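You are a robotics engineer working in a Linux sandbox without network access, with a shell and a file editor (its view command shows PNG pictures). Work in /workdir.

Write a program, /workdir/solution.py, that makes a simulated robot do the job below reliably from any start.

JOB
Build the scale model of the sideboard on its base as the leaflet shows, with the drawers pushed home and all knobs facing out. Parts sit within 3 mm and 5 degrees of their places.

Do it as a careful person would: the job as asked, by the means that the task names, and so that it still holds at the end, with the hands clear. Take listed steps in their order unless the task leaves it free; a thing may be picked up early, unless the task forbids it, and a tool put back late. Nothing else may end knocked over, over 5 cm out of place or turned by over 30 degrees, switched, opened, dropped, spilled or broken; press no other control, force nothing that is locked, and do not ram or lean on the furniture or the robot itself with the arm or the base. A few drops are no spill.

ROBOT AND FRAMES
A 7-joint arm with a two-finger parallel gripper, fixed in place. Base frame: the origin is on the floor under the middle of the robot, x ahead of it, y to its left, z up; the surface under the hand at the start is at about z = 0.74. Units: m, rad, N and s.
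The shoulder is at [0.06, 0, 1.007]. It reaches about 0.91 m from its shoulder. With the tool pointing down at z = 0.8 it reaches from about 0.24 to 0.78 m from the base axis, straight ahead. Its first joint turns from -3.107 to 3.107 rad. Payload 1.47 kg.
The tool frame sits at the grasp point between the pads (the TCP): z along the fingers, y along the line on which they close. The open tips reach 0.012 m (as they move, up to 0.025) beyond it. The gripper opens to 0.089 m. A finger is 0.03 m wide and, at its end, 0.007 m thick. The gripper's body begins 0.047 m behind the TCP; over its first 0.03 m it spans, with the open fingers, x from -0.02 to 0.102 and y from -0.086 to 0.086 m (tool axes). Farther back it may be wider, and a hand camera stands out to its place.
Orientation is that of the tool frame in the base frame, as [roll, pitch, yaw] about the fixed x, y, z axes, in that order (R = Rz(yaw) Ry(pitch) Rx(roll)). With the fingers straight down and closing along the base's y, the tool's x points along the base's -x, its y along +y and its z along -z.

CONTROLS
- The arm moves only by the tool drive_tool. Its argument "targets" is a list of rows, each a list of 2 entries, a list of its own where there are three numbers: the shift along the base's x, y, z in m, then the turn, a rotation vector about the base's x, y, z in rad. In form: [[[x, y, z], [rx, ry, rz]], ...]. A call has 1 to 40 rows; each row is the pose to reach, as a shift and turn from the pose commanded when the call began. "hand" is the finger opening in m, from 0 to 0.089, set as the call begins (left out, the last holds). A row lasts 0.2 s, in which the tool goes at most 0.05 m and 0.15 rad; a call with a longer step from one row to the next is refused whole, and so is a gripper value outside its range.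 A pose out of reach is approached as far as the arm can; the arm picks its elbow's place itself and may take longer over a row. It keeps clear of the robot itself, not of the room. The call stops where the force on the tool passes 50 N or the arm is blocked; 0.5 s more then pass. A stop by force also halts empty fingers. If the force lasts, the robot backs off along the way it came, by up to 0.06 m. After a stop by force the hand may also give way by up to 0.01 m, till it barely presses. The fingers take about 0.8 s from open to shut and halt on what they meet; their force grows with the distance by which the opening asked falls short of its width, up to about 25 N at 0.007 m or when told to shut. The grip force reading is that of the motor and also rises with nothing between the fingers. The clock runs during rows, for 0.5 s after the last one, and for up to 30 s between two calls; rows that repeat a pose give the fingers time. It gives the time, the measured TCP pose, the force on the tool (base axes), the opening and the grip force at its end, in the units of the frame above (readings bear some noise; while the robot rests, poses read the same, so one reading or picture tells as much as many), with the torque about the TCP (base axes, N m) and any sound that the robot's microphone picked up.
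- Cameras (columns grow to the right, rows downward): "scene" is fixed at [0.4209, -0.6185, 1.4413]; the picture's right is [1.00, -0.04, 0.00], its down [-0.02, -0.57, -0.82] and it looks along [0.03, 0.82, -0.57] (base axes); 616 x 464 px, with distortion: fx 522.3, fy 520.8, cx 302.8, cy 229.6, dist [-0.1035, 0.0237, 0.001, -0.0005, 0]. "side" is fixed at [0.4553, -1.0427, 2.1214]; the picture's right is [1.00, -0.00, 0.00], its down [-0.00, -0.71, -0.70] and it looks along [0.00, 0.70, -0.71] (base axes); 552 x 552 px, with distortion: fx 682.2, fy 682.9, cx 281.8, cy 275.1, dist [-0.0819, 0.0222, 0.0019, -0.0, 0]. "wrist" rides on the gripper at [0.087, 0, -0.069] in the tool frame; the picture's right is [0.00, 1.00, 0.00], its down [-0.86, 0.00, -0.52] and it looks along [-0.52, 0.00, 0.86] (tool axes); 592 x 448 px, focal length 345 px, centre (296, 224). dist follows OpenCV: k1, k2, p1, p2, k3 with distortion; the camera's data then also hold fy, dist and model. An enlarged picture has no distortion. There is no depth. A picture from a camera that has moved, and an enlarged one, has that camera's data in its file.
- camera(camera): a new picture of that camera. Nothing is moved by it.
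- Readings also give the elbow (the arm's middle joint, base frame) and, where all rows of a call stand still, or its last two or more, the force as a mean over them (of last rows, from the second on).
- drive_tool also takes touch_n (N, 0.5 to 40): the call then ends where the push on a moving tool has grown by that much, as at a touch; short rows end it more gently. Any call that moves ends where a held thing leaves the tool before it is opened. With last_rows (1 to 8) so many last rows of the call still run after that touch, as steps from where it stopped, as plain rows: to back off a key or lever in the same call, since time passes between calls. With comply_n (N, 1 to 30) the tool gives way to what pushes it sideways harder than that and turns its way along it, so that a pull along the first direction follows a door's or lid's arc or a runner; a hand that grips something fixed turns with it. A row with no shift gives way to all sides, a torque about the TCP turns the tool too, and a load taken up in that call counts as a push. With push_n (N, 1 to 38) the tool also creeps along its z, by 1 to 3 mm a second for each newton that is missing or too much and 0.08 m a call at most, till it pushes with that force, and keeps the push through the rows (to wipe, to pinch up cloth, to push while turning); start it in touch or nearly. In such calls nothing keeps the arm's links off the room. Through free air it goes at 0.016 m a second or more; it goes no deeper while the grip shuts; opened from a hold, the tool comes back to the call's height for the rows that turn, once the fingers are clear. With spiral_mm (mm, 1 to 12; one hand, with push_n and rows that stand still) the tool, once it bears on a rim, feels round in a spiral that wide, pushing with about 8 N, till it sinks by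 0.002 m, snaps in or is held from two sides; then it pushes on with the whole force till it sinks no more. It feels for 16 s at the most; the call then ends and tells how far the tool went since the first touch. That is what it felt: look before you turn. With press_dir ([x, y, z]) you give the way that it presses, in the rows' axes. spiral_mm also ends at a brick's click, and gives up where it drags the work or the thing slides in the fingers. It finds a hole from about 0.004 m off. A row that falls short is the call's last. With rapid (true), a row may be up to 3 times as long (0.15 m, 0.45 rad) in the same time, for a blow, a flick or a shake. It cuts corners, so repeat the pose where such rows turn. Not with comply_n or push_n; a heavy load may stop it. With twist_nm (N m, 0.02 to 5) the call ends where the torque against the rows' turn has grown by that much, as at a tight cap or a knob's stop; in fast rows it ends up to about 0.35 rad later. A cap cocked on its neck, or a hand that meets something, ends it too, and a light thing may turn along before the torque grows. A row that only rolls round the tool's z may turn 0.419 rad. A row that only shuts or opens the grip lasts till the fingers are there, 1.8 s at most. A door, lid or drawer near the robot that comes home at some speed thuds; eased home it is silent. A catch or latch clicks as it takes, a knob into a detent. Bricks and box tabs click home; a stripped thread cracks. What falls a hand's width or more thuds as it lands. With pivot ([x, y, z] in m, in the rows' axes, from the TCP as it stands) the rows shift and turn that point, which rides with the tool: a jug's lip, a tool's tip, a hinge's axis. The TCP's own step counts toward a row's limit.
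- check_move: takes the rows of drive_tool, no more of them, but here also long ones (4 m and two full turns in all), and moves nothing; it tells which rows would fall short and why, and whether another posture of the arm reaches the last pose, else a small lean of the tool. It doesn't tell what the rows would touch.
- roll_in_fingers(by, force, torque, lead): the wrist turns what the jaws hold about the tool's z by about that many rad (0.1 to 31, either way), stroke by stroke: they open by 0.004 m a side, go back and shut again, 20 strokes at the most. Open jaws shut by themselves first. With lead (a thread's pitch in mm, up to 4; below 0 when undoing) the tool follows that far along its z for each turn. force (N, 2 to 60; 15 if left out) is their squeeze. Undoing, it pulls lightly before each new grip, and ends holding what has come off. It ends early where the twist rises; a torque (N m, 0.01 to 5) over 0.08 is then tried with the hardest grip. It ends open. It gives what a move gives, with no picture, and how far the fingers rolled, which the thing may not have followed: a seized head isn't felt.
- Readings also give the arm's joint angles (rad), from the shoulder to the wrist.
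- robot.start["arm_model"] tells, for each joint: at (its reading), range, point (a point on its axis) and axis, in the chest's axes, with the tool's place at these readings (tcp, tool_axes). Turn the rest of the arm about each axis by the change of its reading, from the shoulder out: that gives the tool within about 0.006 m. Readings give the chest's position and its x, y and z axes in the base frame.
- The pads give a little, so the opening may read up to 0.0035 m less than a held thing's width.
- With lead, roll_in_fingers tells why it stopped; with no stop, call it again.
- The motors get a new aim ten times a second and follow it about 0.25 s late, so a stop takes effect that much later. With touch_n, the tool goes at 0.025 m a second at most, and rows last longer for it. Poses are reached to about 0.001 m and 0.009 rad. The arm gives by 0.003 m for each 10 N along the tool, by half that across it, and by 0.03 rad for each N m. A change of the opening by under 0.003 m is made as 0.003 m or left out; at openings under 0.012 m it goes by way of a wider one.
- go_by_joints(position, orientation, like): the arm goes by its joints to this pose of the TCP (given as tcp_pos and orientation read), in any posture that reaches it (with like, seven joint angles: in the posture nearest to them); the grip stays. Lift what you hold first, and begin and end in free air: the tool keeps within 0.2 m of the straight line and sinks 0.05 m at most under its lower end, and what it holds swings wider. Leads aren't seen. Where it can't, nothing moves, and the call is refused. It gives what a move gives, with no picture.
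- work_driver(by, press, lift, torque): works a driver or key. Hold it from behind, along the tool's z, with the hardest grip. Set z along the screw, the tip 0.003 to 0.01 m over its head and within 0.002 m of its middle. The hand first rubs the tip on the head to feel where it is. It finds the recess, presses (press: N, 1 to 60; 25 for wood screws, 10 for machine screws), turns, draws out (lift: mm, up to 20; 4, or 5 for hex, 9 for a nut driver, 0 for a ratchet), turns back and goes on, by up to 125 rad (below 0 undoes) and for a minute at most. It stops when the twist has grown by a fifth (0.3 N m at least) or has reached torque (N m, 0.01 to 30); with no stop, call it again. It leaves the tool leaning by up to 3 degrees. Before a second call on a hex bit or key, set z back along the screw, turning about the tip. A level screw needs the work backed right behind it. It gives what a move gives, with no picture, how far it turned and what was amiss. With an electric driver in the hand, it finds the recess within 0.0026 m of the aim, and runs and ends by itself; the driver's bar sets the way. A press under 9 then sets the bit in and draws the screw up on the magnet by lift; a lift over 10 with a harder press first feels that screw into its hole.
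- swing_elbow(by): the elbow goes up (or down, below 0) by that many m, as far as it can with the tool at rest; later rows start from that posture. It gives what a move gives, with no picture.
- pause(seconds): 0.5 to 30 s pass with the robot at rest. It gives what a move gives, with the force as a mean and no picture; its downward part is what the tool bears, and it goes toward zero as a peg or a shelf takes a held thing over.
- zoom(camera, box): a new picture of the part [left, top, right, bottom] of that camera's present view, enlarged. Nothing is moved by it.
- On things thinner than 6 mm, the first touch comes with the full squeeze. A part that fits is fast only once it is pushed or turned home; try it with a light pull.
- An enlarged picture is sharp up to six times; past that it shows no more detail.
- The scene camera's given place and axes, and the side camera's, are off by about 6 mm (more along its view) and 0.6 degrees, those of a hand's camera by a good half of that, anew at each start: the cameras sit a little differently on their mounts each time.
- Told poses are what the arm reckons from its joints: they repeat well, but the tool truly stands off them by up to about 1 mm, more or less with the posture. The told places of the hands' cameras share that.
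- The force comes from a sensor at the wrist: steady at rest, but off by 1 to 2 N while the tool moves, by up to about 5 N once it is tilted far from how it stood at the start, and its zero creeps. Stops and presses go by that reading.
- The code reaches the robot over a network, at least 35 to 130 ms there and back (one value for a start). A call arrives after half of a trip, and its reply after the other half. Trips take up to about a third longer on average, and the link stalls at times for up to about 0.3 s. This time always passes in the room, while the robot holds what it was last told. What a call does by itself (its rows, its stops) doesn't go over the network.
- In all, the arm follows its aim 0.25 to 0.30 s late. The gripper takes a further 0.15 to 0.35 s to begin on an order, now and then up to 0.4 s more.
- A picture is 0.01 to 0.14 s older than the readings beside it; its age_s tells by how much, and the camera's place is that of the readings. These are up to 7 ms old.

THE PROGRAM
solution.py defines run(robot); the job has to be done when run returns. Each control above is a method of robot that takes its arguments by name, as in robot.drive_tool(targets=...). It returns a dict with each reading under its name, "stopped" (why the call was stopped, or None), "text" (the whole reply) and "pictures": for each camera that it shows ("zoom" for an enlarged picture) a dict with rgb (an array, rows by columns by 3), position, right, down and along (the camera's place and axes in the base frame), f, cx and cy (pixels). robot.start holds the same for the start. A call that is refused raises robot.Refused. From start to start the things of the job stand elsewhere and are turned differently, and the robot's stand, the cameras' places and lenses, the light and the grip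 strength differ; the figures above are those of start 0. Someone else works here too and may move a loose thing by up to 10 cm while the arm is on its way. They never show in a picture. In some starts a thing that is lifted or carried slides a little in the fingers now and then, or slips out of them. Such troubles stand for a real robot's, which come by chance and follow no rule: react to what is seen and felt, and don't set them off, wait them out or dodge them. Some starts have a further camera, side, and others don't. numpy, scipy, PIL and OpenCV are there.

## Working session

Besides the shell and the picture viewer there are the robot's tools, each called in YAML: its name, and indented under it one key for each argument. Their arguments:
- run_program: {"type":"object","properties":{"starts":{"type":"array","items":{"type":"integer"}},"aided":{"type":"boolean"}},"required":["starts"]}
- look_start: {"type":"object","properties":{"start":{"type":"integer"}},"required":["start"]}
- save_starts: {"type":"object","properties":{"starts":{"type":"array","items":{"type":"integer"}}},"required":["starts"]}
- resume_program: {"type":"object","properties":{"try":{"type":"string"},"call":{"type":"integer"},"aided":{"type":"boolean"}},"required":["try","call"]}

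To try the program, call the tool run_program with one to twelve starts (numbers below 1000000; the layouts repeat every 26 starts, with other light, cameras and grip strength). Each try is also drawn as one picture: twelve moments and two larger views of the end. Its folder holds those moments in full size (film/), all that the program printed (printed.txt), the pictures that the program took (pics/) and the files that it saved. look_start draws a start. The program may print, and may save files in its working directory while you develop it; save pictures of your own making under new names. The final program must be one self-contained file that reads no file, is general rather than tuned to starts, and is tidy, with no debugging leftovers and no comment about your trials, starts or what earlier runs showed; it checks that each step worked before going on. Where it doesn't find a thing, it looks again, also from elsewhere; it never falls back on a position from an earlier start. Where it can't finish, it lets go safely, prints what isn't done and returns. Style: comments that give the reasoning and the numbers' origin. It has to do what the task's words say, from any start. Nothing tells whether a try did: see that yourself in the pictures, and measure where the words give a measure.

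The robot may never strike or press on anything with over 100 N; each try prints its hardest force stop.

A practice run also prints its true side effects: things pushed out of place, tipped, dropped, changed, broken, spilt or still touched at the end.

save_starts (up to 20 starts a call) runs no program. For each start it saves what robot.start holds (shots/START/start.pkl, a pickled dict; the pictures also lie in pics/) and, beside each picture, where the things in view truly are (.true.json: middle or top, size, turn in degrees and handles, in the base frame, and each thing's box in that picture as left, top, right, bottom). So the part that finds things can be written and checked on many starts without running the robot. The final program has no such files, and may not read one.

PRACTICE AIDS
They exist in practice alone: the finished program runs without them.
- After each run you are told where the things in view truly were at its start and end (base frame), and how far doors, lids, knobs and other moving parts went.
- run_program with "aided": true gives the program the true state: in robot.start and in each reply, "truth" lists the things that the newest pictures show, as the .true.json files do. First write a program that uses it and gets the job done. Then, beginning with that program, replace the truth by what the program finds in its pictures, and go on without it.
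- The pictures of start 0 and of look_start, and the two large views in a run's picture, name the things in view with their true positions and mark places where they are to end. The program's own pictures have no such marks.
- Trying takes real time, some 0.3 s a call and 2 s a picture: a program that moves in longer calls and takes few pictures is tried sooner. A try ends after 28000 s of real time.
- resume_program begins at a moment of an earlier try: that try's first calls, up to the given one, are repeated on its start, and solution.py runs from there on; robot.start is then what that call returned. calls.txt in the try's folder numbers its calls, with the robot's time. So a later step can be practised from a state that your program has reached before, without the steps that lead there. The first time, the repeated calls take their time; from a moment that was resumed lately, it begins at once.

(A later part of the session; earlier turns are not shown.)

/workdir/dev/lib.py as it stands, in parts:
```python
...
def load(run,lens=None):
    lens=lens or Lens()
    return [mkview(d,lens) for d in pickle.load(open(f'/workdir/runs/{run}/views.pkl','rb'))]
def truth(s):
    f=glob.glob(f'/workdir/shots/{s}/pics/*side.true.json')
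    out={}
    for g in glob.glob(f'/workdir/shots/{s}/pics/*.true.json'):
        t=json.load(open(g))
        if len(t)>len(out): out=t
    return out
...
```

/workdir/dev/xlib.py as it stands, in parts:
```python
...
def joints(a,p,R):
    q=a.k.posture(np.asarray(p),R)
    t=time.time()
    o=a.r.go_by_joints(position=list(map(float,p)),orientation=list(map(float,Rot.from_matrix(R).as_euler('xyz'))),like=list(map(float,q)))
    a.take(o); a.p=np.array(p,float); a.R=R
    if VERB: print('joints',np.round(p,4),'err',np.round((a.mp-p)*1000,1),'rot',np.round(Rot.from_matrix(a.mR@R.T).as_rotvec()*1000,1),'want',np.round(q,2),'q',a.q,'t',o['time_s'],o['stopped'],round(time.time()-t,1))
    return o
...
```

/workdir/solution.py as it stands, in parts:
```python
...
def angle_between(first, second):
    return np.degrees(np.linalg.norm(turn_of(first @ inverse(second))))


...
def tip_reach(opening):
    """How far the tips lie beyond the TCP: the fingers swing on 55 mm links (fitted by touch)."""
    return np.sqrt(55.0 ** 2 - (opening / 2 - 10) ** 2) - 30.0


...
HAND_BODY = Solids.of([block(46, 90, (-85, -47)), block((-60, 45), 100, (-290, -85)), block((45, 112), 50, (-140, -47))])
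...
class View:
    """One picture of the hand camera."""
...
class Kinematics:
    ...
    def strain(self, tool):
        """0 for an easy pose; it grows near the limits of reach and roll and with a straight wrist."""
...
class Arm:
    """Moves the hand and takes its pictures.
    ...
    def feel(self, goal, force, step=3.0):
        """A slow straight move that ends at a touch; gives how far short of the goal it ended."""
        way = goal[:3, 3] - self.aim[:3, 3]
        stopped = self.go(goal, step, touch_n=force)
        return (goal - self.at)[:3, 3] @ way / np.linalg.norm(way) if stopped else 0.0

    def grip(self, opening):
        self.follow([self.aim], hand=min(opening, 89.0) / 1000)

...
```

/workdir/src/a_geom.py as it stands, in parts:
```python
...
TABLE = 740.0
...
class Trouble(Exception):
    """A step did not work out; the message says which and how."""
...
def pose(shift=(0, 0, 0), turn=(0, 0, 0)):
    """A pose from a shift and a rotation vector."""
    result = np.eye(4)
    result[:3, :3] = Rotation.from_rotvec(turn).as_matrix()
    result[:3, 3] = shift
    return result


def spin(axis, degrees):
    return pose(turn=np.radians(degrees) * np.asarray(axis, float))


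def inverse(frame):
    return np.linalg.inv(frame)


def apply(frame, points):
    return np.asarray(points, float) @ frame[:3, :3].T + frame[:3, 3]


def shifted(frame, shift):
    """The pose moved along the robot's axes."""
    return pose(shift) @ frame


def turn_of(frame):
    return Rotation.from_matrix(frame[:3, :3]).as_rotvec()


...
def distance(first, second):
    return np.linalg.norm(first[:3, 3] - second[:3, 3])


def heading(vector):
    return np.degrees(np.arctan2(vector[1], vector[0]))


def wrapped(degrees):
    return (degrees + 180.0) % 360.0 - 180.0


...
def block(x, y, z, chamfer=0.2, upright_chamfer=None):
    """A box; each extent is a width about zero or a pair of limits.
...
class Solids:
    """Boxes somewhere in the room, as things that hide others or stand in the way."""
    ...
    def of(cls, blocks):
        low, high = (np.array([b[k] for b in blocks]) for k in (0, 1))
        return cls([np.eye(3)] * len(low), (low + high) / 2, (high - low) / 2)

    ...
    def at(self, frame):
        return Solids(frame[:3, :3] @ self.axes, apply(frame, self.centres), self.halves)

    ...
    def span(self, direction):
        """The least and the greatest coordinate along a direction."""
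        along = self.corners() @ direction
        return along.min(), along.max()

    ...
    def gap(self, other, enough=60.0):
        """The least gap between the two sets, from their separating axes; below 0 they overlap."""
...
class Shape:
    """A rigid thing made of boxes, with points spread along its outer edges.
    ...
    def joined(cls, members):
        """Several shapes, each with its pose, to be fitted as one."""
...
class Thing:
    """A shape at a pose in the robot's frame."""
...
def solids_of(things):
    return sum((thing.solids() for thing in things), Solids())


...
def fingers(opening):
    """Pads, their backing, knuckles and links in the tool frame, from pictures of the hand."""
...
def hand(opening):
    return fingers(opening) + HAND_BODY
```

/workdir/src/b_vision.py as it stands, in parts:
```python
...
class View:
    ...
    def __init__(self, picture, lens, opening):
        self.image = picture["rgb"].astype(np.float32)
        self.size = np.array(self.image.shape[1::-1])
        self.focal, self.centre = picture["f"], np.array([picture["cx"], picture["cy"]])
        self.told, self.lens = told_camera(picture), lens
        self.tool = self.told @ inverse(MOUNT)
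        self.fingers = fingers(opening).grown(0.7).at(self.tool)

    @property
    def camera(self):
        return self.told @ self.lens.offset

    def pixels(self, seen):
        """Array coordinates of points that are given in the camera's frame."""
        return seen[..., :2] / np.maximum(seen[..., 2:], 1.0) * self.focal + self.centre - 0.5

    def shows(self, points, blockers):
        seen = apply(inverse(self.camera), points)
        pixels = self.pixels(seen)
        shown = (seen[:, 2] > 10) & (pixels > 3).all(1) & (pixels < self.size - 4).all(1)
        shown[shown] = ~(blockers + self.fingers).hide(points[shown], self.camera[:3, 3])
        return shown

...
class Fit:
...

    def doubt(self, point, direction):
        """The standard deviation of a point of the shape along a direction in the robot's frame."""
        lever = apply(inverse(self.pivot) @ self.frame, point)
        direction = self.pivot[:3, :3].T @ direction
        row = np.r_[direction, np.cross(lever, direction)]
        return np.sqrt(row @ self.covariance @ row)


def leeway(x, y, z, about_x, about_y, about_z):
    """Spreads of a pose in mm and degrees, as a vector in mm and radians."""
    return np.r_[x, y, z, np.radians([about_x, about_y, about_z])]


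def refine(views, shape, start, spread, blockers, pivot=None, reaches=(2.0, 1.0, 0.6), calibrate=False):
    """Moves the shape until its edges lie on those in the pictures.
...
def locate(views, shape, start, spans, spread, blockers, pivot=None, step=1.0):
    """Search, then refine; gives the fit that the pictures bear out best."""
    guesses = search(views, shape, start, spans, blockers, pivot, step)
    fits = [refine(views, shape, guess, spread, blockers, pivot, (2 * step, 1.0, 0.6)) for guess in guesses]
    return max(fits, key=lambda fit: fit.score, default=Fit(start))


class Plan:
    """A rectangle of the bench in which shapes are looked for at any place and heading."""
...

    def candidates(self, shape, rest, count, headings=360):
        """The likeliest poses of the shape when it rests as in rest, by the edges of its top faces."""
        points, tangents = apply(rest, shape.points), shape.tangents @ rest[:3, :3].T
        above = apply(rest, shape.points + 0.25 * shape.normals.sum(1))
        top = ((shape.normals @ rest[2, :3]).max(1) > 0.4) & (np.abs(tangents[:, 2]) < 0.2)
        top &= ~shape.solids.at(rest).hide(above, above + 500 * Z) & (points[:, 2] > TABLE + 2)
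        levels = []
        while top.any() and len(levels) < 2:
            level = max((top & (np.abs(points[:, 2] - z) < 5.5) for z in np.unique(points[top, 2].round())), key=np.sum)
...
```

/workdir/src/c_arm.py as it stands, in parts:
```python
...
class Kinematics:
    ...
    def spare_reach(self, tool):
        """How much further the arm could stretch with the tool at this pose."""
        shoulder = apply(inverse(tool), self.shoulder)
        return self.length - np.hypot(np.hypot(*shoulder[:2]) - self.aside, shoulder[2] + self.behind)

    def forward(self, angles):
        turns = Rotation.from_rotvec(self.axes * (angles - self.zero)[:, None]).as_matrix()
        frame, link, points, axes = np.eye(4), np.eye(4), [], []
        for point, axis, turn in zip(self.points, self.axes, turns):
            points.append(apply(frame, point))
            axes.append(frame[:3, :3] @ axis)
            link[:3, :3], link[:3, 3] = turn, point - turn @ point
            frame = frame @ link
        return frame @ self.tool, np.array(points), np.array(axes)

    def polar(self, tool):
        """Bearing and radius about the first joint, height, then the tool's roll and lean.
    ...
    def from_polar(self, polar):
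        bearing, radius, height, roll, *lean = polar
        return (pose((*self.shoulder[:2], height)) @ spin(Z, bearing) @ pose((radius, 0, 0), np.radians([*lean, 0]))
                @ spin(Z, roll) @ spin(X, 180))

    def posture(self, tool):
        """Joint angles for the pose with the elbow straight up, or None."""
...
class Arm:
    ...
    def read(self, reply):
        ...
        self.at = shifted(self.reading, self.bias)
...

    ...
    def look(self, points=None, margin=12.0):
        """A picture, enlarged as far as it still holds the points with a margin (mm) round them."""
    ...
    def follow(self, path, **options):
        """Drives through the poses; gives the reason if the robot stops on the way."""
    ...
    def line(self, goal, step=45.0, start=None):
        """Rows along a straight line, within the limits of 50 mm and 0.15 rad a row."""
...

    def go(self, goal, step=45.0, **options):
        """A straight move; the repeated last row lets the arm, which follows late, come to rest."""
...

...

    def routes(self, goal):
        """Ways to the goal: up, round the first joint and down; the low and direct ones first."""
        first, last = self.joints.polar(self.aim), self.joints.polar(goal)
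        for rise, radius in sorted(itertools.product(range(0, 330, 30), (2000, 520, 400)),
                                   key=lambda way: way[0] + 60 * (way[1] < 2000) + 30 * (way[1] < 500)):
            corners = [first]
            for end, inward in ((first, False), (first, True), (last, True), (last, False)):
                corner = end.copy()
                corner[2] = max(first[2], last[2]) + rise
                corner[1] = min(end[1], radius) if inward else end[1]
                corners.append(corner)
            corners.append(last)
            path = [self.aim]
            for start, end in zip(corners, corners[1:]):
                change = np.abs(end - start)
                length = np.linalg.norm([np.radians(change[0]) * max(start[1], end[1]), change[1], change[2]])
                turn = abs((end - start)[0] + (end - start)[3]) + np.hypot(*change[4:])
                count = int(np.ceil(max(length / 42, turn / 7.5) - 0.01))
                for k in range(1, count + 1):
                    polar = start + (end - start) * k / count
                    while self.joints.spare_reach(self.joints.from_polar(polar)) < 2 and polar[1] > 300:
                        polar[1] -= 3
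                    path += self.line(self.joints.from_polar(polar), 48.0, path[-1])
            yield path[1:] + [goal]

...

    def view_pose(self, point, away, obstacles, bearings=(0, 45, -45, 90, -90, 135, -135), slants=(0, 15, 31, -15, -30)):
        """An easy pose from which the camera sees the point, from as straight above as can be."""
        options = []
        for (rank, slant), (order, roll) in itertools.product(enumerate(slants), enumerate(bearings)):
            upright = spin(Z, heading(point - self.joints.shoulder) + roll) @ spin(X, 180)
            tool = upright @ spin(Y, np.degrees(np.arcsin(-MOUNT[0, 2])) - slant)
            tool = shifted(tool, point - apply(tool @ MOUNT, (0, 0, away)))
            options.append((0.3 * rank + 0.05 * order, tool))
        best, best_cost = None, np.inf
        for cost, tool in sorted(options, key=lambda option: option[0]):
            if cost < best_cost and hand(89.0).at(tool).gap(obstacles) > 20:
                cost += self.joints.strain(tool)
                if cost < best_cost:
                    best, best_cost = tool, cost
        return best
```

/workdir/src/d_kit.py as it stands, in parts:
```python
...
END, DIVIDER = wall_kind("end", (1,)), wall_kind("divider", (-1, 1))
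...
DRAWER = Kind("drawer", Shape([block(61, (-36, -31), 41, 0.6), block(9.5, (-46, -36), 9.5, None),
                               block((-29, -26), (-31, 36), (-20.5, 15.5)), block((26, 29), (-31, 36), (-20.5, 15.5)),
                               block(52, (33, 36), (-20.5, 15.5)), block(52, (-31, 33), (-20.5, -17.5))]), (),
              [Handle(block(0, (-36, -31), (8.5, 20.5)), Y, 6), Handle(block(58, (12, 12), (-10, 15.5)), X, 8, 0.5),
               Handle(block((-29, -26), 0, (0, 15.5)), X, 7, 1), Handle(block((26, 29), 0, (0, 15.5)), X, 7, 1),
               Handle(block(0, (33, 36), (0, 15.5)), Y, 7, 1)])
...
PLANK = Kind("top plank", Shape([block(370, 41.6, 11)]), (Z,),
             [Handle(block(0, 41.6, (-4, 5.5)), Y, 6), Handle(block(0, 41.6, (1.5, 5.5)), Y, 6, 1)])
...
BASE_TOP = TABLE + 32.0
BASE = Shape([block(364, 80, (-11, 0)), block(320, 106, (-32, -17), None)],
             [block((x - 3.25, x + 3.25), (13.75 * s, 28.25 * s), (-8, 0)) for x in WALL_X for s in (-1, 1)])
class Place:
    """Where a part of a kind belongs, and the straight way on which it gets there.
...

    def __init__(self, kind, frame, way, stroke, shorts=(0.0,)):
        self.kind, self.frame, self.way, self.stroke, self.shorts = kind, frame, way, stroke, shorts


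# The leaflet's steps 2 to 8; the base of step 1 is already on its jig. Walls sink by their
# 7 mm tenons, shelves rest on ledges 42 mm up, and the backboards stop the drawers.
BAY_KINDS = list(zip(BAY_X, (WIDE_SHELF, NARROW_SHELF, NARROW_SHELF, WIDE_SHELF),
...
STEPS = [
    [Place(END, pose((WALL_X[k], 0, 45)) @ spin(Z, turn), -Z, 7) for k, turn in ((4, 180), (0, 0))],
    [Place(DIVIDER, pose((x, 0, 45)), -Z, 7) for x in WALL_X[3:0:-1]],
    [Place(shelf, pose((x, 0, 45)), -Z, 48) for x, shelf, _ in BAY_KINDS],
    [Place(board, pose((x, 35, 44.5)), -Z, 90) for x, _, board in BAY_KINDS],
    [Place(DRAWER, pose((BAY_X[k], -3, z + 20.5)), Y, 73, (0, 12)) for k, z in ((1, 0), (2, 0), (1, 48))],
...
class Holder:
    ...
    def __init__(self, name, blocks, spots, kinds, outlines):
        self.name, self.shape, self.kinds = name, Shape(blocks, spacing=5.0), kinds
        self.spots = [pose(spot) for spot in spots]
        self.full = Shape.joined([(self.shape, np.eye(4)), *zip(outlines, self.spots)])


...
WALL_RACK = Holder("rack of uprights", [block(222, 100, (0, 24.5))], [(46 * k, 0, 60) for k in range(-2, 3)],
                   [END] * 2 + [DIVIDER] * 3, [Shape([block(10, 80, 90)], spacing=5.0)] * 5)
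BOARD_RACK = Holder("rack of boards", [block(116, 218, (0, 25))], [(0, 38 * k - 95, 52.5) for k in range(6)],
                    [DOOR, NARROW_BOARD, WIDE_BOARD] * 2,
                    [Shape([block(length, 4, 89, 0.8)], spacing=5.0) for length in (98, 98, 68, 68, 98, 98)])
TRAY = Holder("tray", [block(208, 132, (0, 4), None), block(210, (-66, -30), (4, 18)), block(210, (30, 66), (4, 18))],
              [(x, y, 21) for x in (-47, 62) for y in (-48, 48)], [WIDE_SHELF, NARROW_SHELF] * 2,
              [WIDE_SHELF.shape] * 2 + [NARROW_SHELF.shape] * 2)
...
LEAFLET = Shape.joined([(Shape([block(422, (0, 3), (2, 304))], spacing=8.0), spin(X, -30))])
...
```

```bash
cd /workdir && python3 - <<'EOF'
s=open('src/c_arm.py').read()
s=s.replace('''    def forward(self, angles):''','''    def within_reach(self, tool):
        """The pose, drawn in towards the robot as far as is needed to reach it."""
        inward = (self.shoulder - tool[:3, 3]) * (1, 1, 0)
        for share in np.arange(0, 0.6, 0.004):
            if self.spare_reach(shifted(tool, share * inward)) > 3:
                break
        return shifted(tool, share * inward)

    def forward(self, angles):''')
old=s[s.index('    def routes(self, goal):'):s.index('    def view_pose(')]
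new='''    def unfold(self, goal):
        """Rises, then goes to the goal by the joints, into the posture with the elbow up."""
        self.go(self.joints.within_reach(shifted(self.aim, max(0.0, goal[2, 3] - 50 - self.aim[2, 3]) * Z)))
        self.read(self.robot.go_by_joints(position=(goal[:3, 3] / 1000).tolist(), like=self.joints.posture(goal).tolist(),
                                          orientation=Rotation.from_matrix(goal[:3, :3]).as_euler("xyz").tolist()))
        self.aim = self.at

    def routes(self, goal):
        """Ways to the goal: up, round the first joint and down; the low and direct ones first."""
        first, last = self.joints.polar(self.aim), self.joints.polar(goal)
        for rise, radius in sorted(itertools.product(range(0, 330, 20), (2000, 520, 400)),
                                   key=lambda way: way[0] + 60 * (way[1] < 2000) + 30 * (way[1] < 500)):
            corners = [first]
            for end, inward in ((first, False), (first, True), (last, True), (last, False)):
                corner = end.copy()
                corner[2] = max(first[2], last[2]) + rise
                corner[1] = min(end[1], radius) if inward else end[1]
                corners.append(corner)
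            corners.append(last)
            path = [self.aim]
            for start, end in zip(corners, corners[1:]):
                change = np.abs(end - start)
                length = np.linalg.norm([np.radians(change[0]) * max(start[1], end[1]), change[1], change[2]])
                turn = abs((end - start)[0] + (end - start)[3]) + np.hypot(*change[4:])
                count = int(np.ceil(max(length / 42, turn / 7.5) - 0.01))
                for k in range(1, count + 1):
                    between = self.joints.within_reach(self.joints.from_polar(start + (end - start) * k / count))
                    path += self.line(between, 48.0, path[-1])
                # A repeated row keeps the arm, which follows late, from cutting the corner.
                path += path[-1:] * (count > 0)
            yield path + self.line(goal, 48.0, path[-1])

    def travel(self, goal, obstacles, load=Solids(), opening=None):
        """Goes to the goal through free air, with the load (in the tool frame) clear of everything."""
        body = hand(self.opening) + load
        options = {}
        if opening is not None:
            body, options = body + fingers(opening), {"hand": min(opening, 89.0) / 1000}
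        ends = [(end, body.at(end).gap(obstacles)) for end in (self.aim, goal)]

        def clear(tool):
            # 20 mm covers tracking and the obstacles' uncertainty; less will do right over the ends.
            needed = min([20.0] + [gap - 1.5 + 0.5 * np.linalg.norm((tool - end)[:2, 3]) for end, gap in ends])
            return body.at(tool).gap(obstacles, 25.0) > needed

        for path in self.routes(goal):
            if all(clear(tool) for start, end in zip(path, path[1:]) for tool in self.line(end, 22.0, start)):
                stopped = self.follow(path[1:], **options)
                if stopped:
                    raise Trouble(f"the arm stopped on its way: {stopped}")
                return
        raise Trouble("there is no free way for the hand")

'''
s=s.replace(old,new)
open('src/c_arm.py','w').write(s)
s=open('src/b_vision.py').read()
s=s.replace('''    def doubt(self, point, direction):''','''    @property
    def evidence(self):
        """Borne edges count for the fit and missed ones against it; chance bears out up to half."""
        return self.shown * (self.score - 0.55)

    def doubt(self, point, direction):''')
open('src/b_vision.py','w').write(s)
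EOF
cat > src/e_bench.py <<'EOF'
# ---------------------------------------------------------------------------- the bench

BENCH_TOP = Solids.of([block(3000, 3000, (TABLE - 100, TABLE))])
ON_BENCH = pose(TABLE * Z)


class Part(Thing):
    """A part of the kit: in a holder, loose on the bench, in the hand, or seated at a place."""

    def __init__(self, kind, frame, holder=None):
        super().__init__(kind.shape, frame)
        self.kind, self.holder, self.place = kind, holder, None


def resting(shape, turn=np.eye(4)):
    """The pose of the shape, turned so, on the bench top under the robot's origin."""
    return shifted(turn, (TABLE - shape.solids.at(turn).span(Z)[0]) * Z)


def redness(views, points, blockers):
    """(R - G) / (R + G) at the points: below 0 on the green bench, about 0.2 on the dark wood."""
    colours = [view.colours(points)[view.shows(points, blockers)] for view in views]
    red, green, _ = np.concatenate(colours + [np.ones((1, 3))]).T
    return np.median((red - green) / (red + green + 1))


class Bench:
    """What stands where, and the looks by which it is found out."""

    def __init__(self, arm):
        self.arm, self.base, self.fixtures, self.parts = arm, None, [], []

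    def obstacles(self, *without):
        return BENCH_TOP + solids_of(thing for thing in self.fixtures + self.parts if thing not in without)

    def look_at(self, point, away, points=None, **choices):
        tool = self.arm.view_pose(point, away, self.obstacles(), **choices)
        if tool is None:
            raise Trouble("the camera cannot get over the spot")
        self.arm.travel(tool, self.obstacles(), opening=89.0)
        return self.arm.look(points)

    def sweep(self, bearings, radius):
        """Pictures straight down from 0.6 m above the bench, well above all that stands on it."""
        tools = [self.arm.joints.from_polar([bearing, radius, TABLE + 490, 0, 0, -31.1]) for bearing in bearings]
        if distance(tools[-1], self.arm.at) < distance(tools[0], self.arm.at):
            tools.reverse()
        self.arm.unfold(tools[0])
        views = []
        for tool in tools:
            self.arm.travel(tool, self.obstacles(), opening=89.0)
            views.append(self.arm.look())
        return views

    def detect(self, plan, shape, rests, count, known, headings=360, plausible=lambda frame: True):
        """Up to count good fits of the shape that overlap neither each other nor the known things."""
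        blockers, spread = solids_of(known), leeway(6, 6, 0.7, 0.3, 0.3, 4)
        fits = []
        for rest in rests:
            for guess in plan.candidates(shape, rest, 3 + 2 * count, headings):
                # From above, a drawer looks much the same whichever way it is turned.
                for turn in (0, 90, 180, 270) if shape is DRAWER.shape else (0,):
                    turned = pose(guess[:3, 3]) @ spin(Z, turn) @ pose(turn=turn_of(guess))
                    fits.append(refine(plan.views, shape, turned, spread, blockers, reaches=(6, 3, 2)))
        found = []
        for fit in sorted(fits, key=lambda fit: -fit.evidence):
            solids = shape.solids.at(fit.frame)
            if len(found) < count and fit.score > 0.62 and solids.gap(blockers) > -4 and plausible(fit.frame):
                found.append(fit)
                blockers += solids
        return found

    def find_base(self, views):
        plan = Plan(views, np.eye(4), (-300, 850), (-850, 850))
        found = self.detect(plan, BASE, [pose(BASE_TOP * Z)], 1, [], 180)
        if not found:
            raise Trouble("the base is not to be seen")
        frame = pose((*found[0].frame[:2, 3], BASE_TOP)) @ spin(Z, heading(found[0].frame[:3, 0]))
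        self.base = Thing(BASE, frame if frame[:2, 1] @ frame[:2, 3] > 0 else frame @ spin(Z, 180))
        self.calibrate(views)

    def calibrate(self, views):
        """Fits the base, which is level and at a known height, together with the camera's seat."""
        self.arm.lens.offset = np.eye(4)
        fit = refine(views, BASE, self.base.frame, leeway(8, 8, 0.3, 0.05, 0.05, 2), Solids(),
                     reaches=(8, 5, 3, 2, 1, 0.6), calibrate=True)
        if fit.score < 0.75:
            raise Trouble("the base does not fit its pictures")
        self.base.frame = fit.frame

    def find_leaflet(self, views):
        """It stands somewhere behind the base and matters only as an obstacle."""
        def fit_from(frame, span):
            return locate(views, LEAFLET, frame, leeway(span, span, 0, 0, 0, span / 3.5), leeway(8, 8, 1, 0.5, 0.5, 3),
                          Solids(), step=5.0)

        guesses = [self.base.frame @ pose((x, y, TABLE - BASE_TOP)) for x in (-160, 0, 160) for y in (180, 330)]
        fits = [fit_from(fit_from(guess, 80).frame, 30) for guess in guesses]
        best = max(fits, key=lambda fit: fit.shown * (fit.score - 0.4))
        return [Thing(LEAFLET, best.frame)] if best.score > 0.45 else []

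    def find_kit(self, views):
        """The holders and the loose parts, roughly; gives the holders with their kinds."""
        plan = Plan(views, self.base.frame, (-750, 800), (-350, 480))
        self.fixtures, self.parts, holders = [self.base] + self.find_leaflet(views), [], []
        for holder in (TRAY, BOARD_RACK, WALL_RACK):
            found = self.detect(plan, holder.full, [ON_BENCH], 1, self.fixtures, 360 if holder is TRAY else 180)
            if not found:
                raise Trouble(f"the {holder.name} is not to be seen")
            holders.append((holder, Thing(holder.full, found[0].frame)))
            self.fixtures.append(holders[-1][1])

        def dark(frame):
            return redness(views, apply(frame, np.linspace((-170, 0, 6), (170, 0, 6), 30)), Solids()) > 0.06

        for kind, count, options in ((PLANK, 2, {"headings": 180, "plausible": dark}), (DRAWER, 3, {})):
            found = self.detect(plan, kind.shape, [resting(kind.shape)], count, self.fixtures + self.parts, **options)
            if len(found) < count:
                raise Trouble(f"a {kind.name} is not to be seen")
            self.parts += [Part(kind, fit.frame) for fit in found]
        return holders

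    def take_stock(self, holder, thing):
        """Looks down on a holder from three sides and tells which part stands in which spot."""
        spots = np.array([spot[:3, 3] for spot in holder.spots])
        along = np.eye(3)[np.ptp(spots, axis=0).argmax()]
        top = holder.full.solids.span(Z)[1] * Z
        corners = thing.solids().corners().reshape(-1, 3)
        views = [self.look_at(apply(thing.frame, top + offset * along), 230, corners) for offset in (-90, 0, 90)]
        thing.frame = refine(views, holder.full, thing.frame, leeway(3, 3, 0.5, 0.2, 0.2, 1), self.obstacles(thing),
                             reaches=(3, 2, 1)).frame
        fits = {}
        for k, spot in enumerate(holder.spots):
            blockers = Shape.joined(holder.members[:k + 1] + holder.members[k + 2:]).solids.at(thing.frame)
            for kind in set(holder.kinds):
                # Uprights may lean in their slots, about their feet.
                foot = thing.frame @ spot @ pose(kind.shape.solids.span(Z)[0] * Z)
                spans = leeway(1, 1, 0, 0, 4 * (holder is WALL_RACK), 0)
                turns = (0,) if any(turn[2, 2] > 0 for turn in kind.alike[1:]) else (0, 180)
                fits[k, kind] = max((locate(views, kind.shape, thing.frame @ spot @ spin(Z, turn), spans,
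                                            leeway(2, 2, 0.5, 2, 2, 1), blockers, foot) for turn in turns),
                                    key=lambda fit: fit.evidence)
        kinds = max(itertools.permutations(holder.kinds), key=lambda order: sum(fits[entry].evidence for entry in enumerate(order)))
        thing.shape = holder.shape
        self.parts += [Part(kind, fits[k, kind].frame, thing) for k, kind in enumerate(kinds)]

    def survey(self):
        """Finds everything; while something is missing, pictures from other places are added."""
        views = []
        for bearings, radius in ((range(-90, 121, 35), 560), (range(-75, 106, 30), 420), (range(-80, 101, 20), 640)):
            views += self.sweep(bearings, radius)
            try:
                self.find_base(views)
                holders = self.find_kit(views)
                break
            except Trouble as trouble:
                missing = trouble
        else:
            raise missing
        # Views from near and far, with the hand turned as it will be at work, pin the camera's seat.
        for x, away, roll, slant in ((0, 330, 0, 0), (-110, 170, 90, 31), (0, 150, 0, 31), (110, 170, -90, 31)):
            views.append(self.look_at(apply(self.base.frame, (x, 0, 0)), away, self.base.solids().corners()[0],
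                                      rolls=(roll, 0), slants=(slant, 15)))
        self.calibrate(views)
        for holder, thing in sorted(holders, key=lambda entry: heading(entry[1].frame[:3, 3])):
            self.take_stock(holder, thing)
EOF
python3 - <<'EOF'
s=open('/workdir/src/d_kit.py').read()
s=s.replace('''        self.full = Shape.joined([(self.shape, np.eye(4)), *zip(outlines, self.spots)])''','''        self.members = [(self.shape, np.eye(4)), *zip(outlines, self.spots)]
        self.full = Shape.joined(self.members)''')
open('/workdir/src/d_kit.py','w').write(s)
s=open('/workdir/src/c_arm.py').read()
s=s.replace("bearings=(0, 45, -45, 90, -90, 135, -135)","rolls=(0, 45, -45, 90, -90, 135, -135)").replace("enumerate(bearings)","enumerate(rolls)")
open('/workdir/src/c_arm.py','w').write(s)
EOF
cat > dev/t8.py <<'EOF'
from dev.lib import *
class A: pass
for s in [int(a) for a in sys.argv[1:]]:
    V=load(f'007_start{s}')
    arm=A(); arm.lens=V[0].lens
    b=Bench(arm); t=time.time()
    od=b.detect
    def det(plan,shape,*a,**k):
        r=od(plan,shape,*a,**k); print('   ',[('%.2f %d'%(f.score,f.shown)) for f in r],end=''); return r
    b.detect=det
    try:
        b.find_base(V); h=b.find_kit(V)
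    except Trouble as e: print(e); continue
    print()
    B=b.base.frame
    f=lambda F:np.r_[(inverse(B)@F)[:2,3],heading((inverse(B)@F)[:3,0])].round().astype(int)
    print(s,round(time.time()-t),ps(B),[str(f(t.frame)) for t in b.fixtures[1:]+b.parts])
    tr=[x for x in truth(s)['things'] if 'drawer' in x['name']]
    for p in b.parts[2:]:
        c=apply(p.frame,(0,-5,0))
        x=min(tr,key=lambda x:np.linalg.norm(np.array(x['centre'])*1000-c))
        print('     err',(np.array(x['centre'])*1000-c).round(1),round(wrapped(x['yaw']-heading(p.frame[:3,0])),1),end='')
    print()
EOF
(python3 -m dev.t8 0 1 2 3 4 > v/o1.txt 2>&1 &  python3 -m dev.t8 5 6 7 8 9 11 > v/o2.txt 2>&1; wait); cat v/o1.txt v/o2.txt
```

```text
    ['0.73 482']    ['0.93 686']    ['0.96 424']    ['0.81 389']    ['0.90 267', '0.95 188']    ['0.97 360', '0.98 333', '0.96 326']
0 36 (414.4 342.7 772.0 | 0.0 0.0 -44.9) ['[ 63 193  -2]', '[-383   37  -20]', '[298 -62 178]', '[-366 -177  175]', '[ -17 -175    0]', '[ 11 -91   2]', '[159 112  96]', '[480 -61 -56]', '[406 172  60]']
     err [-0.7  0.3 -0.4] -0.4     err [-1.4  0.4 -0.6] -0.4     err [-1.2  0.1 -0.4] -0.6
    ['0.72 563']    ['0.92 681']    ['0.90 514']    ['0.67 399']    ['0.86 236', '0.90 163']    ['0.91 337', '0.93 308', '0.91 250']
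1 36 (410.6 414.8 772.0 | -0.0 -0.0 -44.5) ['[  0 213   0]', '[-347   77    6]', '[280 -14   8]', '[-353 -160    4]', '[   4 -200  178]', '[ -11 -104    7]', '[418 -42  97]', '[498 112   1]', '[281 182   8]']
     err [ 1.  -4.3 -0.3] -1.5     err [ 3.1 -4.9 -0.2] -0.2     err [ 4.  -3.5 -0.5] -0.6
    ['0.75 434']    ['0.72 734']    ['0.68 512']    ['0.67 374']    ['0.75 186', '0.68 238']    ['0.81 336', '0.73 403', '0.71 279']
2 37 (442.3 304.3 772.0 | -0.0 0.0 -45.1) ['[-23 200   5]', '[-310   72    9]', '[280 -44  -1]', '[-342 -137    9]', '[-14 -95   5]', '[  14 -177    1]', '[ 310  136 -119]', '[ 418 -146   97]', '[462  -6 -54]']
     err [ 6.8  3.7 -0.5] 0.3     err [ 4.2 -5.2 -1.3] -0.1     err [ 6.5 -4.7 -1. ] -0.9
    ['0.66 354']    ['0.72 657']    ['0.69 441']    []the rack of uprights is not to be seen
    ['0.85 465']    ['0.95 723']    ['0.94 607']    ['0.79 362']    ['0.96 263', '0.98 184']    ['0.96 328', '0.96 318', '0.95 250']
4 36 (520.0 237.5 772.0 | -0.0 0.0 -44.9) ['[-33 230  -1]', '[-370  101    7]', '[289 -55   3]', '[-368 -138    5]', '[ 191 -206    0]', '[ -17 -121    5]', '[ 454 -176    7]', '[ 190  141 -148]', '[428  25 100]']
     err [-1.2 -1.5  0.4] -0.2     err [-0.4 -1.1  0.2] -0.5     err [ 0.1 -1.2  0.5] 0.0
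    ['0.78 386']    ['0.91 680']    ['0.89 410']    ['0.76 376']    ['0.98 257', '0.94 242']    ['0.94 341', '0.95 283', '0.98 136']
5 37 (486.0 1.2 772.0 | -0.0 0.0 -89.9) ['[-113  189   10]', '[-349   41   -3]', '[ 295 -115   11]', '[-381 -126    8]', '[ 10 -94 178]', '[ -12 -178    1]', '[343 209 -95]', '[425  50  -4]', '[ 465 -162  105]']
     err [-1.7 -1.  -0.5] -0.3     err [-2.1 -1.1 -0.7] -0.0     err [-2.1 -1.3 -0.9] -0.0
    ['0.78 464']    ['0.90 703']    ['0.93 415']    ['0.80 390']    ['0.93 273', '0.94 198']    ['0.96 331', '0.94 250', '0.93 252']
6 37 (414.5 341.4 772.0 | -0.0 0.0 -45.2) ['[-29 228  -2]', '[-343   59   -5]', '[271 -42 176]', '[-353 -148    7]', '[  -6 -176    5]', '[ -1 -97 180]', '[144 126 -87]', '[484 210  41]', '[ 332 -214  105]']
     err [-0.8  2.2 -0.4] 0.7     err [-0.4  3.5 -1.2] -0.2     err [ 0.1  2.  -0.9] 0.9
    ['0.82 461']    ['0.92 740']    ['0.95 602']    ['0.76 387']    ['0.98 254', '0.99 172']    ['0.95 319', '0.97 248', '0.98 210']
7 37 (515.9 241.5 772.0 | -0.0 -0.0 -44.5) ['[101 159   7]', '[-357   88   23]', '[297 -77   4]', '[-377 -143  175]', '[ -37 -186  178]', '[ -34 -102    0]', '[ 487 -163  -71]', '[389 112 130]', '[447 -11  -5]']
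     err [-0.2 -6.3 -0.7] -0.4     err [ 2.1 -7.9 -0.5] -0.6     err [ 0.4 -7.2 -0.5] -0.4
    ['0.97 444']    ['0.95 705']    ['0.96 546']    ['0.84 410']    ['0.99 229', '0.98 167']    ['0.96 343', '0.97 237', '0.95 216']
8 36 (486.5 271.4 772.0 | -0.0 -0.0 -45.3) ['[108 188   8]', '[-368   73   28]', '[274 -16 175]', '[-342 -165    6]', '[  71 -188    6]', '[ -4 -91 180]', '[ 403 -158   -7]', '[548 -42  -3]', '[412 210 -53]']
     err [-0.4  1.2 -0.3] -0.3     err [-0.8  2.4 -0.2] -0.4     err [-1.7  2.4 -0.6] 0.1
    ['0.74 469']    ['0.93 627']    ['0.91 398']    ['0.69 416']    ['0.93 253', '0.90 202']    ['0.92 311', '0.94 285', '0.92 265']
9 35 (414.6 341.9 772.0 | -0.0 -0.0 -45.1) ['[-93 199  -7]', '[-351    0    2]', '[ 307 -109  153]', '[-324 -158    6]', '[   5 -162    1]', '[   4 -100    0]', '[308 124 177]', '[ 504  104 -109]', '[ 518 -100   -3]']
     err [ 0.1  0.6 -0.4] -0.1     err [-0.2  1.3 -0.4] 0.2     err [-0.2  0.7 -0.4] 0.0
    ['0.91 365']    ['0.94 598']    ['0.81 434']    ['0.68 404']    ['0.99 247', '0.98 202']    ['0.88 237', '0.92 212', '0.89 203']
11 36 (482.9 -99.4 772.0 | -0.0 -0.0 -90.1) ['[ 71 130 -17]', '[-362   61    6]', '[281 -95 170]', '[-366 -137  174]', '[ -1 -91 179]', '[  -5 -186  176]', '[524 106   0]', '[405 164  12]', '[ 431  -78 -167]']
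     err [ 3.1 -1.4 -0.5] -0.2     err [ 3.7 -1.5 -0.3] 0.6     err [ 2.3 -1.3 -0.6] 0.4
```

```bash
cd /workdir && python3 - <<'EOF'
s=open('src/e_bench.py').read()
old=s[s.index('    def survey(self):'):]
new='''    def survey(self):
        """Finds everything; while something is missing, pictures from other places are added."""
        views, close_ups = [], []
        for bearings, radius in ((range(-90, 121, 35), 560), (range(-75, 106, 30), 420), (range(-80, 101, 20), 640)):
            views += self.sweep(bearings, radius)
            try:
                if not close_ups:
                    self.find_base(views)
                    self.fixtures = [self.base] + self.find_leaflet(views)
                    close_ups = self.study_base()
                    self.calibrate(views + close_ups)
                holders = self.find_kit(views)
                break
            except Trouble as trouble:
                missing = trouble
        else:
            raise missing
        for holder, thing in sorted(holders, key=lambda entry: heading(entry[1].frame[:3, 3])):
            self.take_stock(holder, thing)
'''
s=s.replace(old,new)
s=s.replace('''        self.base = Thing(BASE, frame if frame[:2, 1] @ frame[:2, 3] > 0 else frame @ spin(Z, 180))
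        self.calibrate(views)
''','''        self.base = Thing(BASE, frame if frame[:2, 1] @ frame[:2, 3] > 0 else frame @ spin(Z, 180))

    def study_base(self):
        """Views from near and far, with the hand turned as it will be at work, to pin the camera's seat."""
        return [self.look_at(apply(self.base.frame, (x, 0, 0)), away, self.base.solids().corners()[0],
                             rolls=(roll, 0), slants=(slant, 15))
                for x, away, roll, slant in ((0, 330, 0, 0), (-90, 240, 90, 31), (0, 240, 0, 31), (90, 240, -90, 31))]
''')
s=s.replace('''        self.fixtures, self.parts, holders = [self.base] + self.find_leaflet(views), [], []
''','''        known, holders, parts = list(self.fixtures), [], []
''')
s=s.replace('''[ON_BENCH], 1, self.fixtures, 360''','''[ON_BENCH], 1, known, 360''')
s=s.replace('''            self.fixtures.append(holders[-1][1])
''','''            known.append(holders[-1][1])
''')
s=s.replace('''count, self.fixtures + self.parts, **options)''','''count, known + parts, **options)''')
s=s.replace('''            self.parts += [Part(kind, fit.frame) for fit in found]
        return holders''','''            parts += [Part(kind, fit.frame) for fit in found]
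        self.fixtures, self.parts = known, parts
        return holders''')
open('src/e_bench.py','w').write(s)
EOF
cat > src/f_job.py <<'EOF'
# ---------------------------------------------------------------------------- the job

class Grasp:
    """The tool's pose in the part's frame, and how far the tips reach below the part's top."""

    PAD = np.array([(x, 0, -z) for x in np.linspace(-15, 15, 11) for z in range(38)])

    def __init__(self, handle, up, depth, flip, pitch, roll):
        closing = flip * handle.axis
        tool = np.eye(4)
        tool[:3, :3] = np.c_[np.cross(closing, -up), closing, -up]
        tool = tool @ spin(Y, pitch) @ spin(X, roll)
        # The patch of the pad that lies on the part is centred on the handle.
        pad = apply(tool, self.PAD)
        heights = pad @ up - (pad @ up).min()
        patch = pad[heights <= depth].mean(0)
        sink = depth + handle.width / 2 * abs(np.sin(np.radians(roll)))
        tip = handle.centre - patch + up * (handle.halves @ np.abs(up) - sink + patch @ up - (pad @ up).min())
        self.tool = shifted(tool, tip - tool[:3, 2] * tip_reach(handle.width))
        self.width, self.opening, self.depth = handle.width, handle.opening, sink
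        self.release = min(max(handle.width + 7, 12.0), 89.0)
        self.cost = handle.cost + abs(pitch) / 20 + abs(roll) / 4


def grasps_for(part):
    """Ways to pinch the part as it lies, the plainest first."""
    upward = part.frame[2, :3]
    up = np.sign(upward) * np.eye(3)[np.abs(upward).argmax()]
    grasps = []
    for handle in part.kind.handles:
        half = handle.halves @ np.abs(up)
        # The tips keep 1.3 mm above the bench, and need 3.5 mm of the part to hold on to.
        depth = min(2 * half, apply(part.frame, handle.centre + half * up)[2] - TABLE - 1.3)
        if handle.axis @ up == 0 and depth > 3.5 and handle.centre @ up + half > part.shape.solids.span(up)[1] - 10:
            grasps += [Grasp(handle, up, depth, flip, pitch, roll) for flip in (-1, 1) for roll in handle.rolls
                       for pitch in (0, -8, 8, -18, 18, -30, 30, -45, 45, -60, 60)]
    return sorted(grasps, key=lambda grasp: grasp.cost)


class Builder:
    """Picks parts up and puts them in their places."""

    def __init__(self, arm, bench):
        self.arm, self.bench = arm, bench
        self.part = self.grasp = self.held = None

    # ------------------------------------------------------------------------ planning

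    def effort(self, tool, openings, obstacles, way=-Z, stroke=0.0):
        """What it costs the hand to come to this pose along the way and to leave it upwards."""
        body = sum((fingers(opening) for opening in openings), HAND_BODY)
        passed = [tool, shifted(tool, 10 * Z), shifted(tool, 25 * Z), shifted(tool, -way * stroke / 2)]
        gap = min(body.at(frame).gap(obstacles, 5.0) for frame in passed)
        if gap < 0.6 or self.arm.joints.spare_reach(shifted(tool, -way * (stroke + 20))) < 2:
            return np.inf
        return 0.3 * max(0.0, 3 - gap) + self.arm.joints.strain(tool)

    def effort_at(self, place, goal, grasp, tool, obstacles):
        """The least effort of delivering to the place, and how far short of it the part is let go."""
        for short in place.shorts:
            effort = self.effort(shifted(goal @ tool, -short * place.way), (grasp.width, grasp.release), obstacles,
                                 place.way, place.stroke - short)
            if effort < np.inf:
                break
        return effort, short

    def plan(self, parts, places):
        """The easiest way to bring one of the parts to one of the places: (part, grasp, place, goal)."""
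        best, best_cost = None, np.inf
        for part in parts:
            obstacles = self.bench.obstacles(part)
            for grasp in grasps_for(part):
                if grasp.cost >= best_cost:
                    break
                taking = grasp.cost + self.effort(part.frame @ grasp.tool, (grasp.width, grasp.opening), obstacles)
                if taking < best_cost and fingers(grasp.opening - 2).at(grasp.tool).gap(part.shape.solids) > 0:
                    for place, turn in itertools.product(places, part.kind.alike):
                        cost = taking + self.effort_at(place, place.frame @ turn, grasp, grasp.tool, obstacles)[0]
                        if cost < best_cost:
                            best, best_cost = (part, grasp, place, place.frame @ turn), cost
        return best

    # ------------------------------------------------------------------------ seeing

    def guide_shift(self, view, place, blockers):
        """How the surroundings of the place lie in this picture, against where they are held to be.

        The arm's own idea of its pose is off by up to 1 mm, differently in each posture. A part
        and its place that are measured in one picture share that error, so it drops out.
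        """
        members = [self.bench.base] + [part for part in self.bench.parts if part.place and part.kind in (END, DIVIDER)]
        guide = Shape.joined([(thing.shape, inverse(place.frame) @ thing.frame) for thing in members])
        fit = refine([view], guide, place.frame, leeway(1, 1, 0.3, 0.03, 0.03, 0.15), blockers)
        return fit.frame @ inverse(place.frame) if fit.score > 0.6 else np.eye(4)

    def look_in_hand(self, place):
        """Measures how the part sits between the pads; gives the shift of the place as well."""
        arm, part = self.arm, self.part
        body = part.shape.solids.at(arm.at @ self.held).corners().reshape(-1, 3)
        view = arm.look(np.r_[body, part.shape.solids.at(place.frame).corners().reshape(-1, 3)])
        others = self.bench.obstacles(part)
        pivot = view.tool @ pose((tip_reach(self.grasp.width) - self.grasp.depth / 2) * Z)
        spread = leeway(1.0, 0.7, 1.0, 0.7, 0.7, 0.7)
        fit = refine([view], part.shape, view.tool @ self.held, spread, others, pivot)
        # Between flat pads it can only slide along them and turn about their normal.
        slid = locate([view], part.shape, view.tool @ self.held, leeway(10, 0, 10, 0, 15, 0), spread, others, pivot)
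        if slid.score > fit.score + 0.03:
            fit = slid
        if fit.score < 0.55:
            raise Trouble(f"the {part.kind.name} does not sit in the hand as it should")
        self.held, part.frame = inverse(view.tool) @ fit.frame, fit.frame
        return self.guide_shift(view, place, others + part.solids())

    # ------------------------------------------------------------------------ handling

    def pick(self, part, grasp):
        arm, obstacles = self.arm, self.bench.obstacles()
        hover = arm.joints.within_reach(shifted(part.frame @ grasp.tool, (grasp.depth + 35) * Z))
        stations = [hover]
        if part.kind is PLANK:
            # Its ends are out of sight from the middle.
            stations.insert(0, shifted(hover, 150 * hover[:3, 0] * (1, 1, 0) + 70 * Z))
        views = []
        for station in stations:
            arm.travel(station, obstacles, opening=grasp.opening)
            views.append(arm.look(part.solids().corners().reshape(-1, 3)))
        fit = locate(views, part.shape, part.frame, leeway(6, 6, 0, 0, 0, 4), leeway(2, 2, 0.4, 0.5, 0.5, 1.5),
                     self.bench.obstacles(part))
        if fit.score < 0.7:
            raise Trouble(f"the {part.kind.name} is not where it was")
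        part.frame = fit.frame
        tool = part.frame @ grasp.tool
        if arm.go(shifted(tool, (grasp.depth + 5) * Z)) or arm.feel(tool, 5.0, 5.0) > 1.0:
            raise Trouble(f"the fingers met something on their way to the {part.kind.name}")
        arm.grip(0.0)
        if abs(arm.opening - grasp.width) > 2.0:
            raise Trouble(f"the fingers did not close on the {part.kind.name}")
        self.part, self.grasp, self.held = part, grasp, inverse(grasp.tool)
        if arm.go(shifted(tool, 20 * Z), 10.0):
            raise Trouble(f"the {part.kind.name} did not come up")

    def put(self, place, goal):
        """Brings the held part along the place's way, by touch, and lets it go."""
        arm, part, obstacles = self.arm, self.part, self.bench.obstacles(self.part)

        def tool_at(shift, back):
            return shifted(shift @ goal @ inverse(self.held), -back * place.way)

        arm.travel(tool_at(np.eye(4), place.stroke + 25), obstacles, part.shape.solids.at(self.held))
        shift = self.look_in_hand(place)
        across = [axis for axis in goal[:3, :3].T if abs(axis @ place.way) < 0.5]
        for offset in ((0, 0), (0, 0), (0.8, 0), (-0.8, 0), (0, 0.8), (0, -0.8)):
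            if arm.go(tool_at(shift, place.stroke + 4)):
                raise Trouble(f"the {part.kind.name} touched something")
            shift = shifted(self.look_in_hand(place), np.dot(offset, across))
            effort, short = self.effort_at(place, goal, self.grasp, inverse(self.held), obstacles)
            if effort == np.inf:
                raise Trouble(f"the {part.kind.name} has slid too far in the fingers")
            arm.go(tool_at(shift, place.stroke + 3))
            beyond = 0.0 if short else 2.0
            left = arm.feel(tool_at(shift, short - beyond), 5.0, 4.0) - beyond
            print(f"  left {left:.1f} short {short}")
            if left < 1.2:
                break
        else:
            raise Trouble(f"the {part.kind.name} does not go in")
        arm.grip(self.grasp.release)
        part.frame, self.part = goal, None
        clear = shifted(arm.aim, (self.grasp.depth + 6) * Z)
        arm.go(clear, 15.0)
        if short:
            self.push_home(part, place, shifted(clear, short * place.way - (self.grasp.depth + 6) * Z), short)

    def push_home(self, part, place, tool, short):
        """Pushes the part the rest of its way with the fingers; tool is where they held it."""
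        arm = self.arm
        arm.grip(12.0)
        touch = next(back for back in np.arange(0, 60, 0.5)
                     if fingers(12.0).at(shifted(tool, -back * place.way)).gap(part.solids()) > 0)
        start = shifted(tool, -(touch + short + 4) * place.way)
        arm.go(shifted(start, max(0.0, (arm.aim - start)[2, 3]) * Z))
        arm.go(start, 15.0)
        left = arm.feel(shifted(tool, (3 - touch) * place.way), 6.0)
        print(f"  pushed {left - 3:.1f}")
        arm.go(start, 15.0)

    def check(self, part, place):
        """Looks at the part that was let go; gives whether it is seated."""
        arm, others = self.arm, self.bench.obstacles(part)
        arm.go(shifted(arm.aim, 30 * Z), hand=0.05 if arm.opening < 50 else arm.opening / 1000)
        view = arm.look(part.solids().corners().reshape(-1, 3))
        shift = self.guide_shift(view, place, others + part.solids())
        fit = locate([view], part.shape, shift @ part.frame, leeway(3, 3, 7, 0, 0, 0), leeway(1, 1, 2, 1, 1, 1), others)
        seen = inverse(shift) @ fit.frame
        print(f"  seated: {apply(inverse(part.frame), seen[:3, 3]).round(1)} {angle_between(seen, part.frame):.1f} {fit.score:.2f}")
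        return fit.score > 0.6 and distance(seen, part.frame) < 2.0 and angle_between(seen, part.frame) < 3.0

    def fill(self, place):
        parts = [part for part in self.bench.parts if part.kind is place.kind and part.place is None]
        way = self.plan(parts, [place])
        if way is None:
            raise Trouble(f"no {place.kind.name} can be reached")
        part, grasp, place, goal = way
        self.pick(part, grasp)
        self.put(place, goal)
        self.check(part, place)
        part.place = place


def run(robot):
    arm = Arm(robot)
    bench = Bench(arm)
    bench.survey()
    builder = Builder(arm, bench)
    for step in STEPS:
        for place in step:
            builder.fill(place.at(bench.base.frame))
    arm.go(shifted(arm.aim, 100 * Z))
EOF
python3 - <<'EOF'
s=open('/workdir/src/d_kit.py').read()
s=s.replace('''kind, frame, way, stroke, shorts

''','''kind, frame, way, stroke, shorts

    def at(self, frame):
        return Place(self.kind, frame @ self.frame, frame[:3, :3] @ self.way, self.stroke, self.shorts)

''')
open('/workdir/src/d_kit.py','w').write(s)
EOF
cat > dev/hook.py <<'EOF'
# ---- dev hook
import pickle as _pickle, sys as _sys, traceback as _tb, time as _time
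_LOG=open('log.txt','w'); _N=[0]; _REC=[]; _DEPTH=[0]; _T=[0.0]
_print=print
def print(*a):
    _print(*a,file=_LOG); _LOG.flush()
def _ps(F):
    return '(%.1f %.1f %.1f | %.1f %.1f %.1f)'%(*F[:3,3],*np.degrees(turn_of(F)))
def _name(shape):
    for k,v in globals().items():
        if v is shape or getattr(v,'shape',None) is shape or getattr(v,'full',None) is shape: return k
    return 'guide'
def _wrap(fn):
    def inner(views,shape,start,*a,**k):
        _DEPTH[0]+=1
        try: fit=fn(views,shape,start,*a,**k)
        finally: _DEPTH[0]-=1
        caller=_sys._getframe(1).f_code.co_name
        if _DEPTH[0]==0 and caller not in ('detect','fit_from','<genexpr>'):
            print('    #%d %s %s %s pics %s score %.2f shown %d d=%s'%(len(_REC),caller,fn.__name__,_name(shape),[v.number for v in views][-3:],fit.score,fit.shown,_ps(inverse(start)@fit.frame)))
            _REC.append(dict(caller=caller,fn=fn.__name__,views=[v.number for v in views],shape=_name(shape),start=start,args=[_plain(x) for x in a],kw={n:_plain(x) for n,x in k.items()},frame=fit.frame,lens=views[0].lens.offset.copy(),guide=_plain(shape) if _name(shape)=='guide' else None))
        return fit
    return inner
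def _plain(x):
    if isinstance(x,Solids): return ('Solids',x.axes,x.centres,x.halves)
    if isinstance(x,Shape): return ('Shape',_plain(x.solids),*[getattr(x,n).astype(np.float32) for n in ('points','tangents','normals','chamfers','weights')])
    return x
refine=_wrap(refine); locate=_wrap(locate)
_VIEWS=[]; _vinit=View.__init__
def _init(self,picture,lens,opening):
    _vinit(self,picture,lens,opening); self.number=len(_VIEWS)
    _VIEWS.append(dict(png=cv2.imencode('.jpg',picture['rgb'],[1,97,cv2.IMWRITE_JPEG_SAMPLING_FACTOR,cv2.IMWRITE_JPEG_SAMPLING_FACTOR_444])[1],told=self.told,f=self.focal,c=self.centre,opening=opening))
View.__init__=_init
class _Robot:
    def __init__(s,r): s.r=r; s.start=r.start; s.Refused=r.Refused; s.n=0
    def __getattr__(s,name):
        f=getattr(s.r,name)
        def call(**k):
            rep=f(**k); s.n+=1; _T[0]=rep.get('time_s',_T[0])
            if rep.get('stopped'): print('      call %d t=%.0f %s stopped: %s F=%s w=%.1f'%(s.n,_T[0],name,rep['stopped'][:150],rep.get('contact_force'),1000*rep.get('gripper_width',0)))
            extra=[l for l in rep.get('text','').split('\n') if any(w in l.lower() for w in ('sound','heard','short','thud','click'))]
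            if extra and not rep.get('stopped'): print('      call %d t=%.0f text: %s'%(s.n,_T[0],' | '.join(extra)[:200]))
            return rep
        return call
def _trace(cls,name,show):
    f=getattr(cls,name)
    def inner(self,*a,**k):
        print('%s call %d t=%.0f cpu=%.0f: %s'%(name,_R[0].n,_T[0],_time.process_time(),show(self,*a)))
        return f(self,*a,**k)
    setattr(cls,name,inner)
_R=[None]
_trace(Builder,'pick',lambda s,p,g:'%s at %s cost %.2f tool %s'%(p.kind.name,_ps(p.frame),g.cost,np.round(s.arm.joints.polar(p.frame@g.tool))))
_trace(Builder,'put',lambda s,p,g:'%s w=%.1f'%(_ps(inverse(s.bench.base.frame)@g),s.arm.opening))
_trace(Builder,'fill',lambda s,p:'===== %s lens %s'%(p.kind.name,_ps(s.arm.lens.offset)))
_run=run
def run(robot):
    _R[0]=_Robot(robot)
    try: _run(_R[0])
    except Exception:
        t=_tb.format_exc(); print(t); _print(t[-400:])
    finally:
        _pickle.dump(dict(views=_VIEWS,rec=_REC),open('rec.pkl','wb'))
        _print('end t=%.0f cpu=%.0f'%(_T[0],_time.process_time()))
EOF
cat > build.sh <<'EOF'
#!/bin/bash
cd /workdir
python3 - "$@" <<'PY'
import glob,sys
parts=[open(f).read().strip('\n') for f in sorted(glob.glob('src/*.py'))]
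parts+=[open(f).read() for f in sys.argv[1:]]
open('solution.py','w').write('\n\n\n'.join(parts)+'\n')
PY
python3 -c "import solution"
EOF
chmod +x build.sh && ./build.sh dev/hook.py
```

```text
(no output)
```

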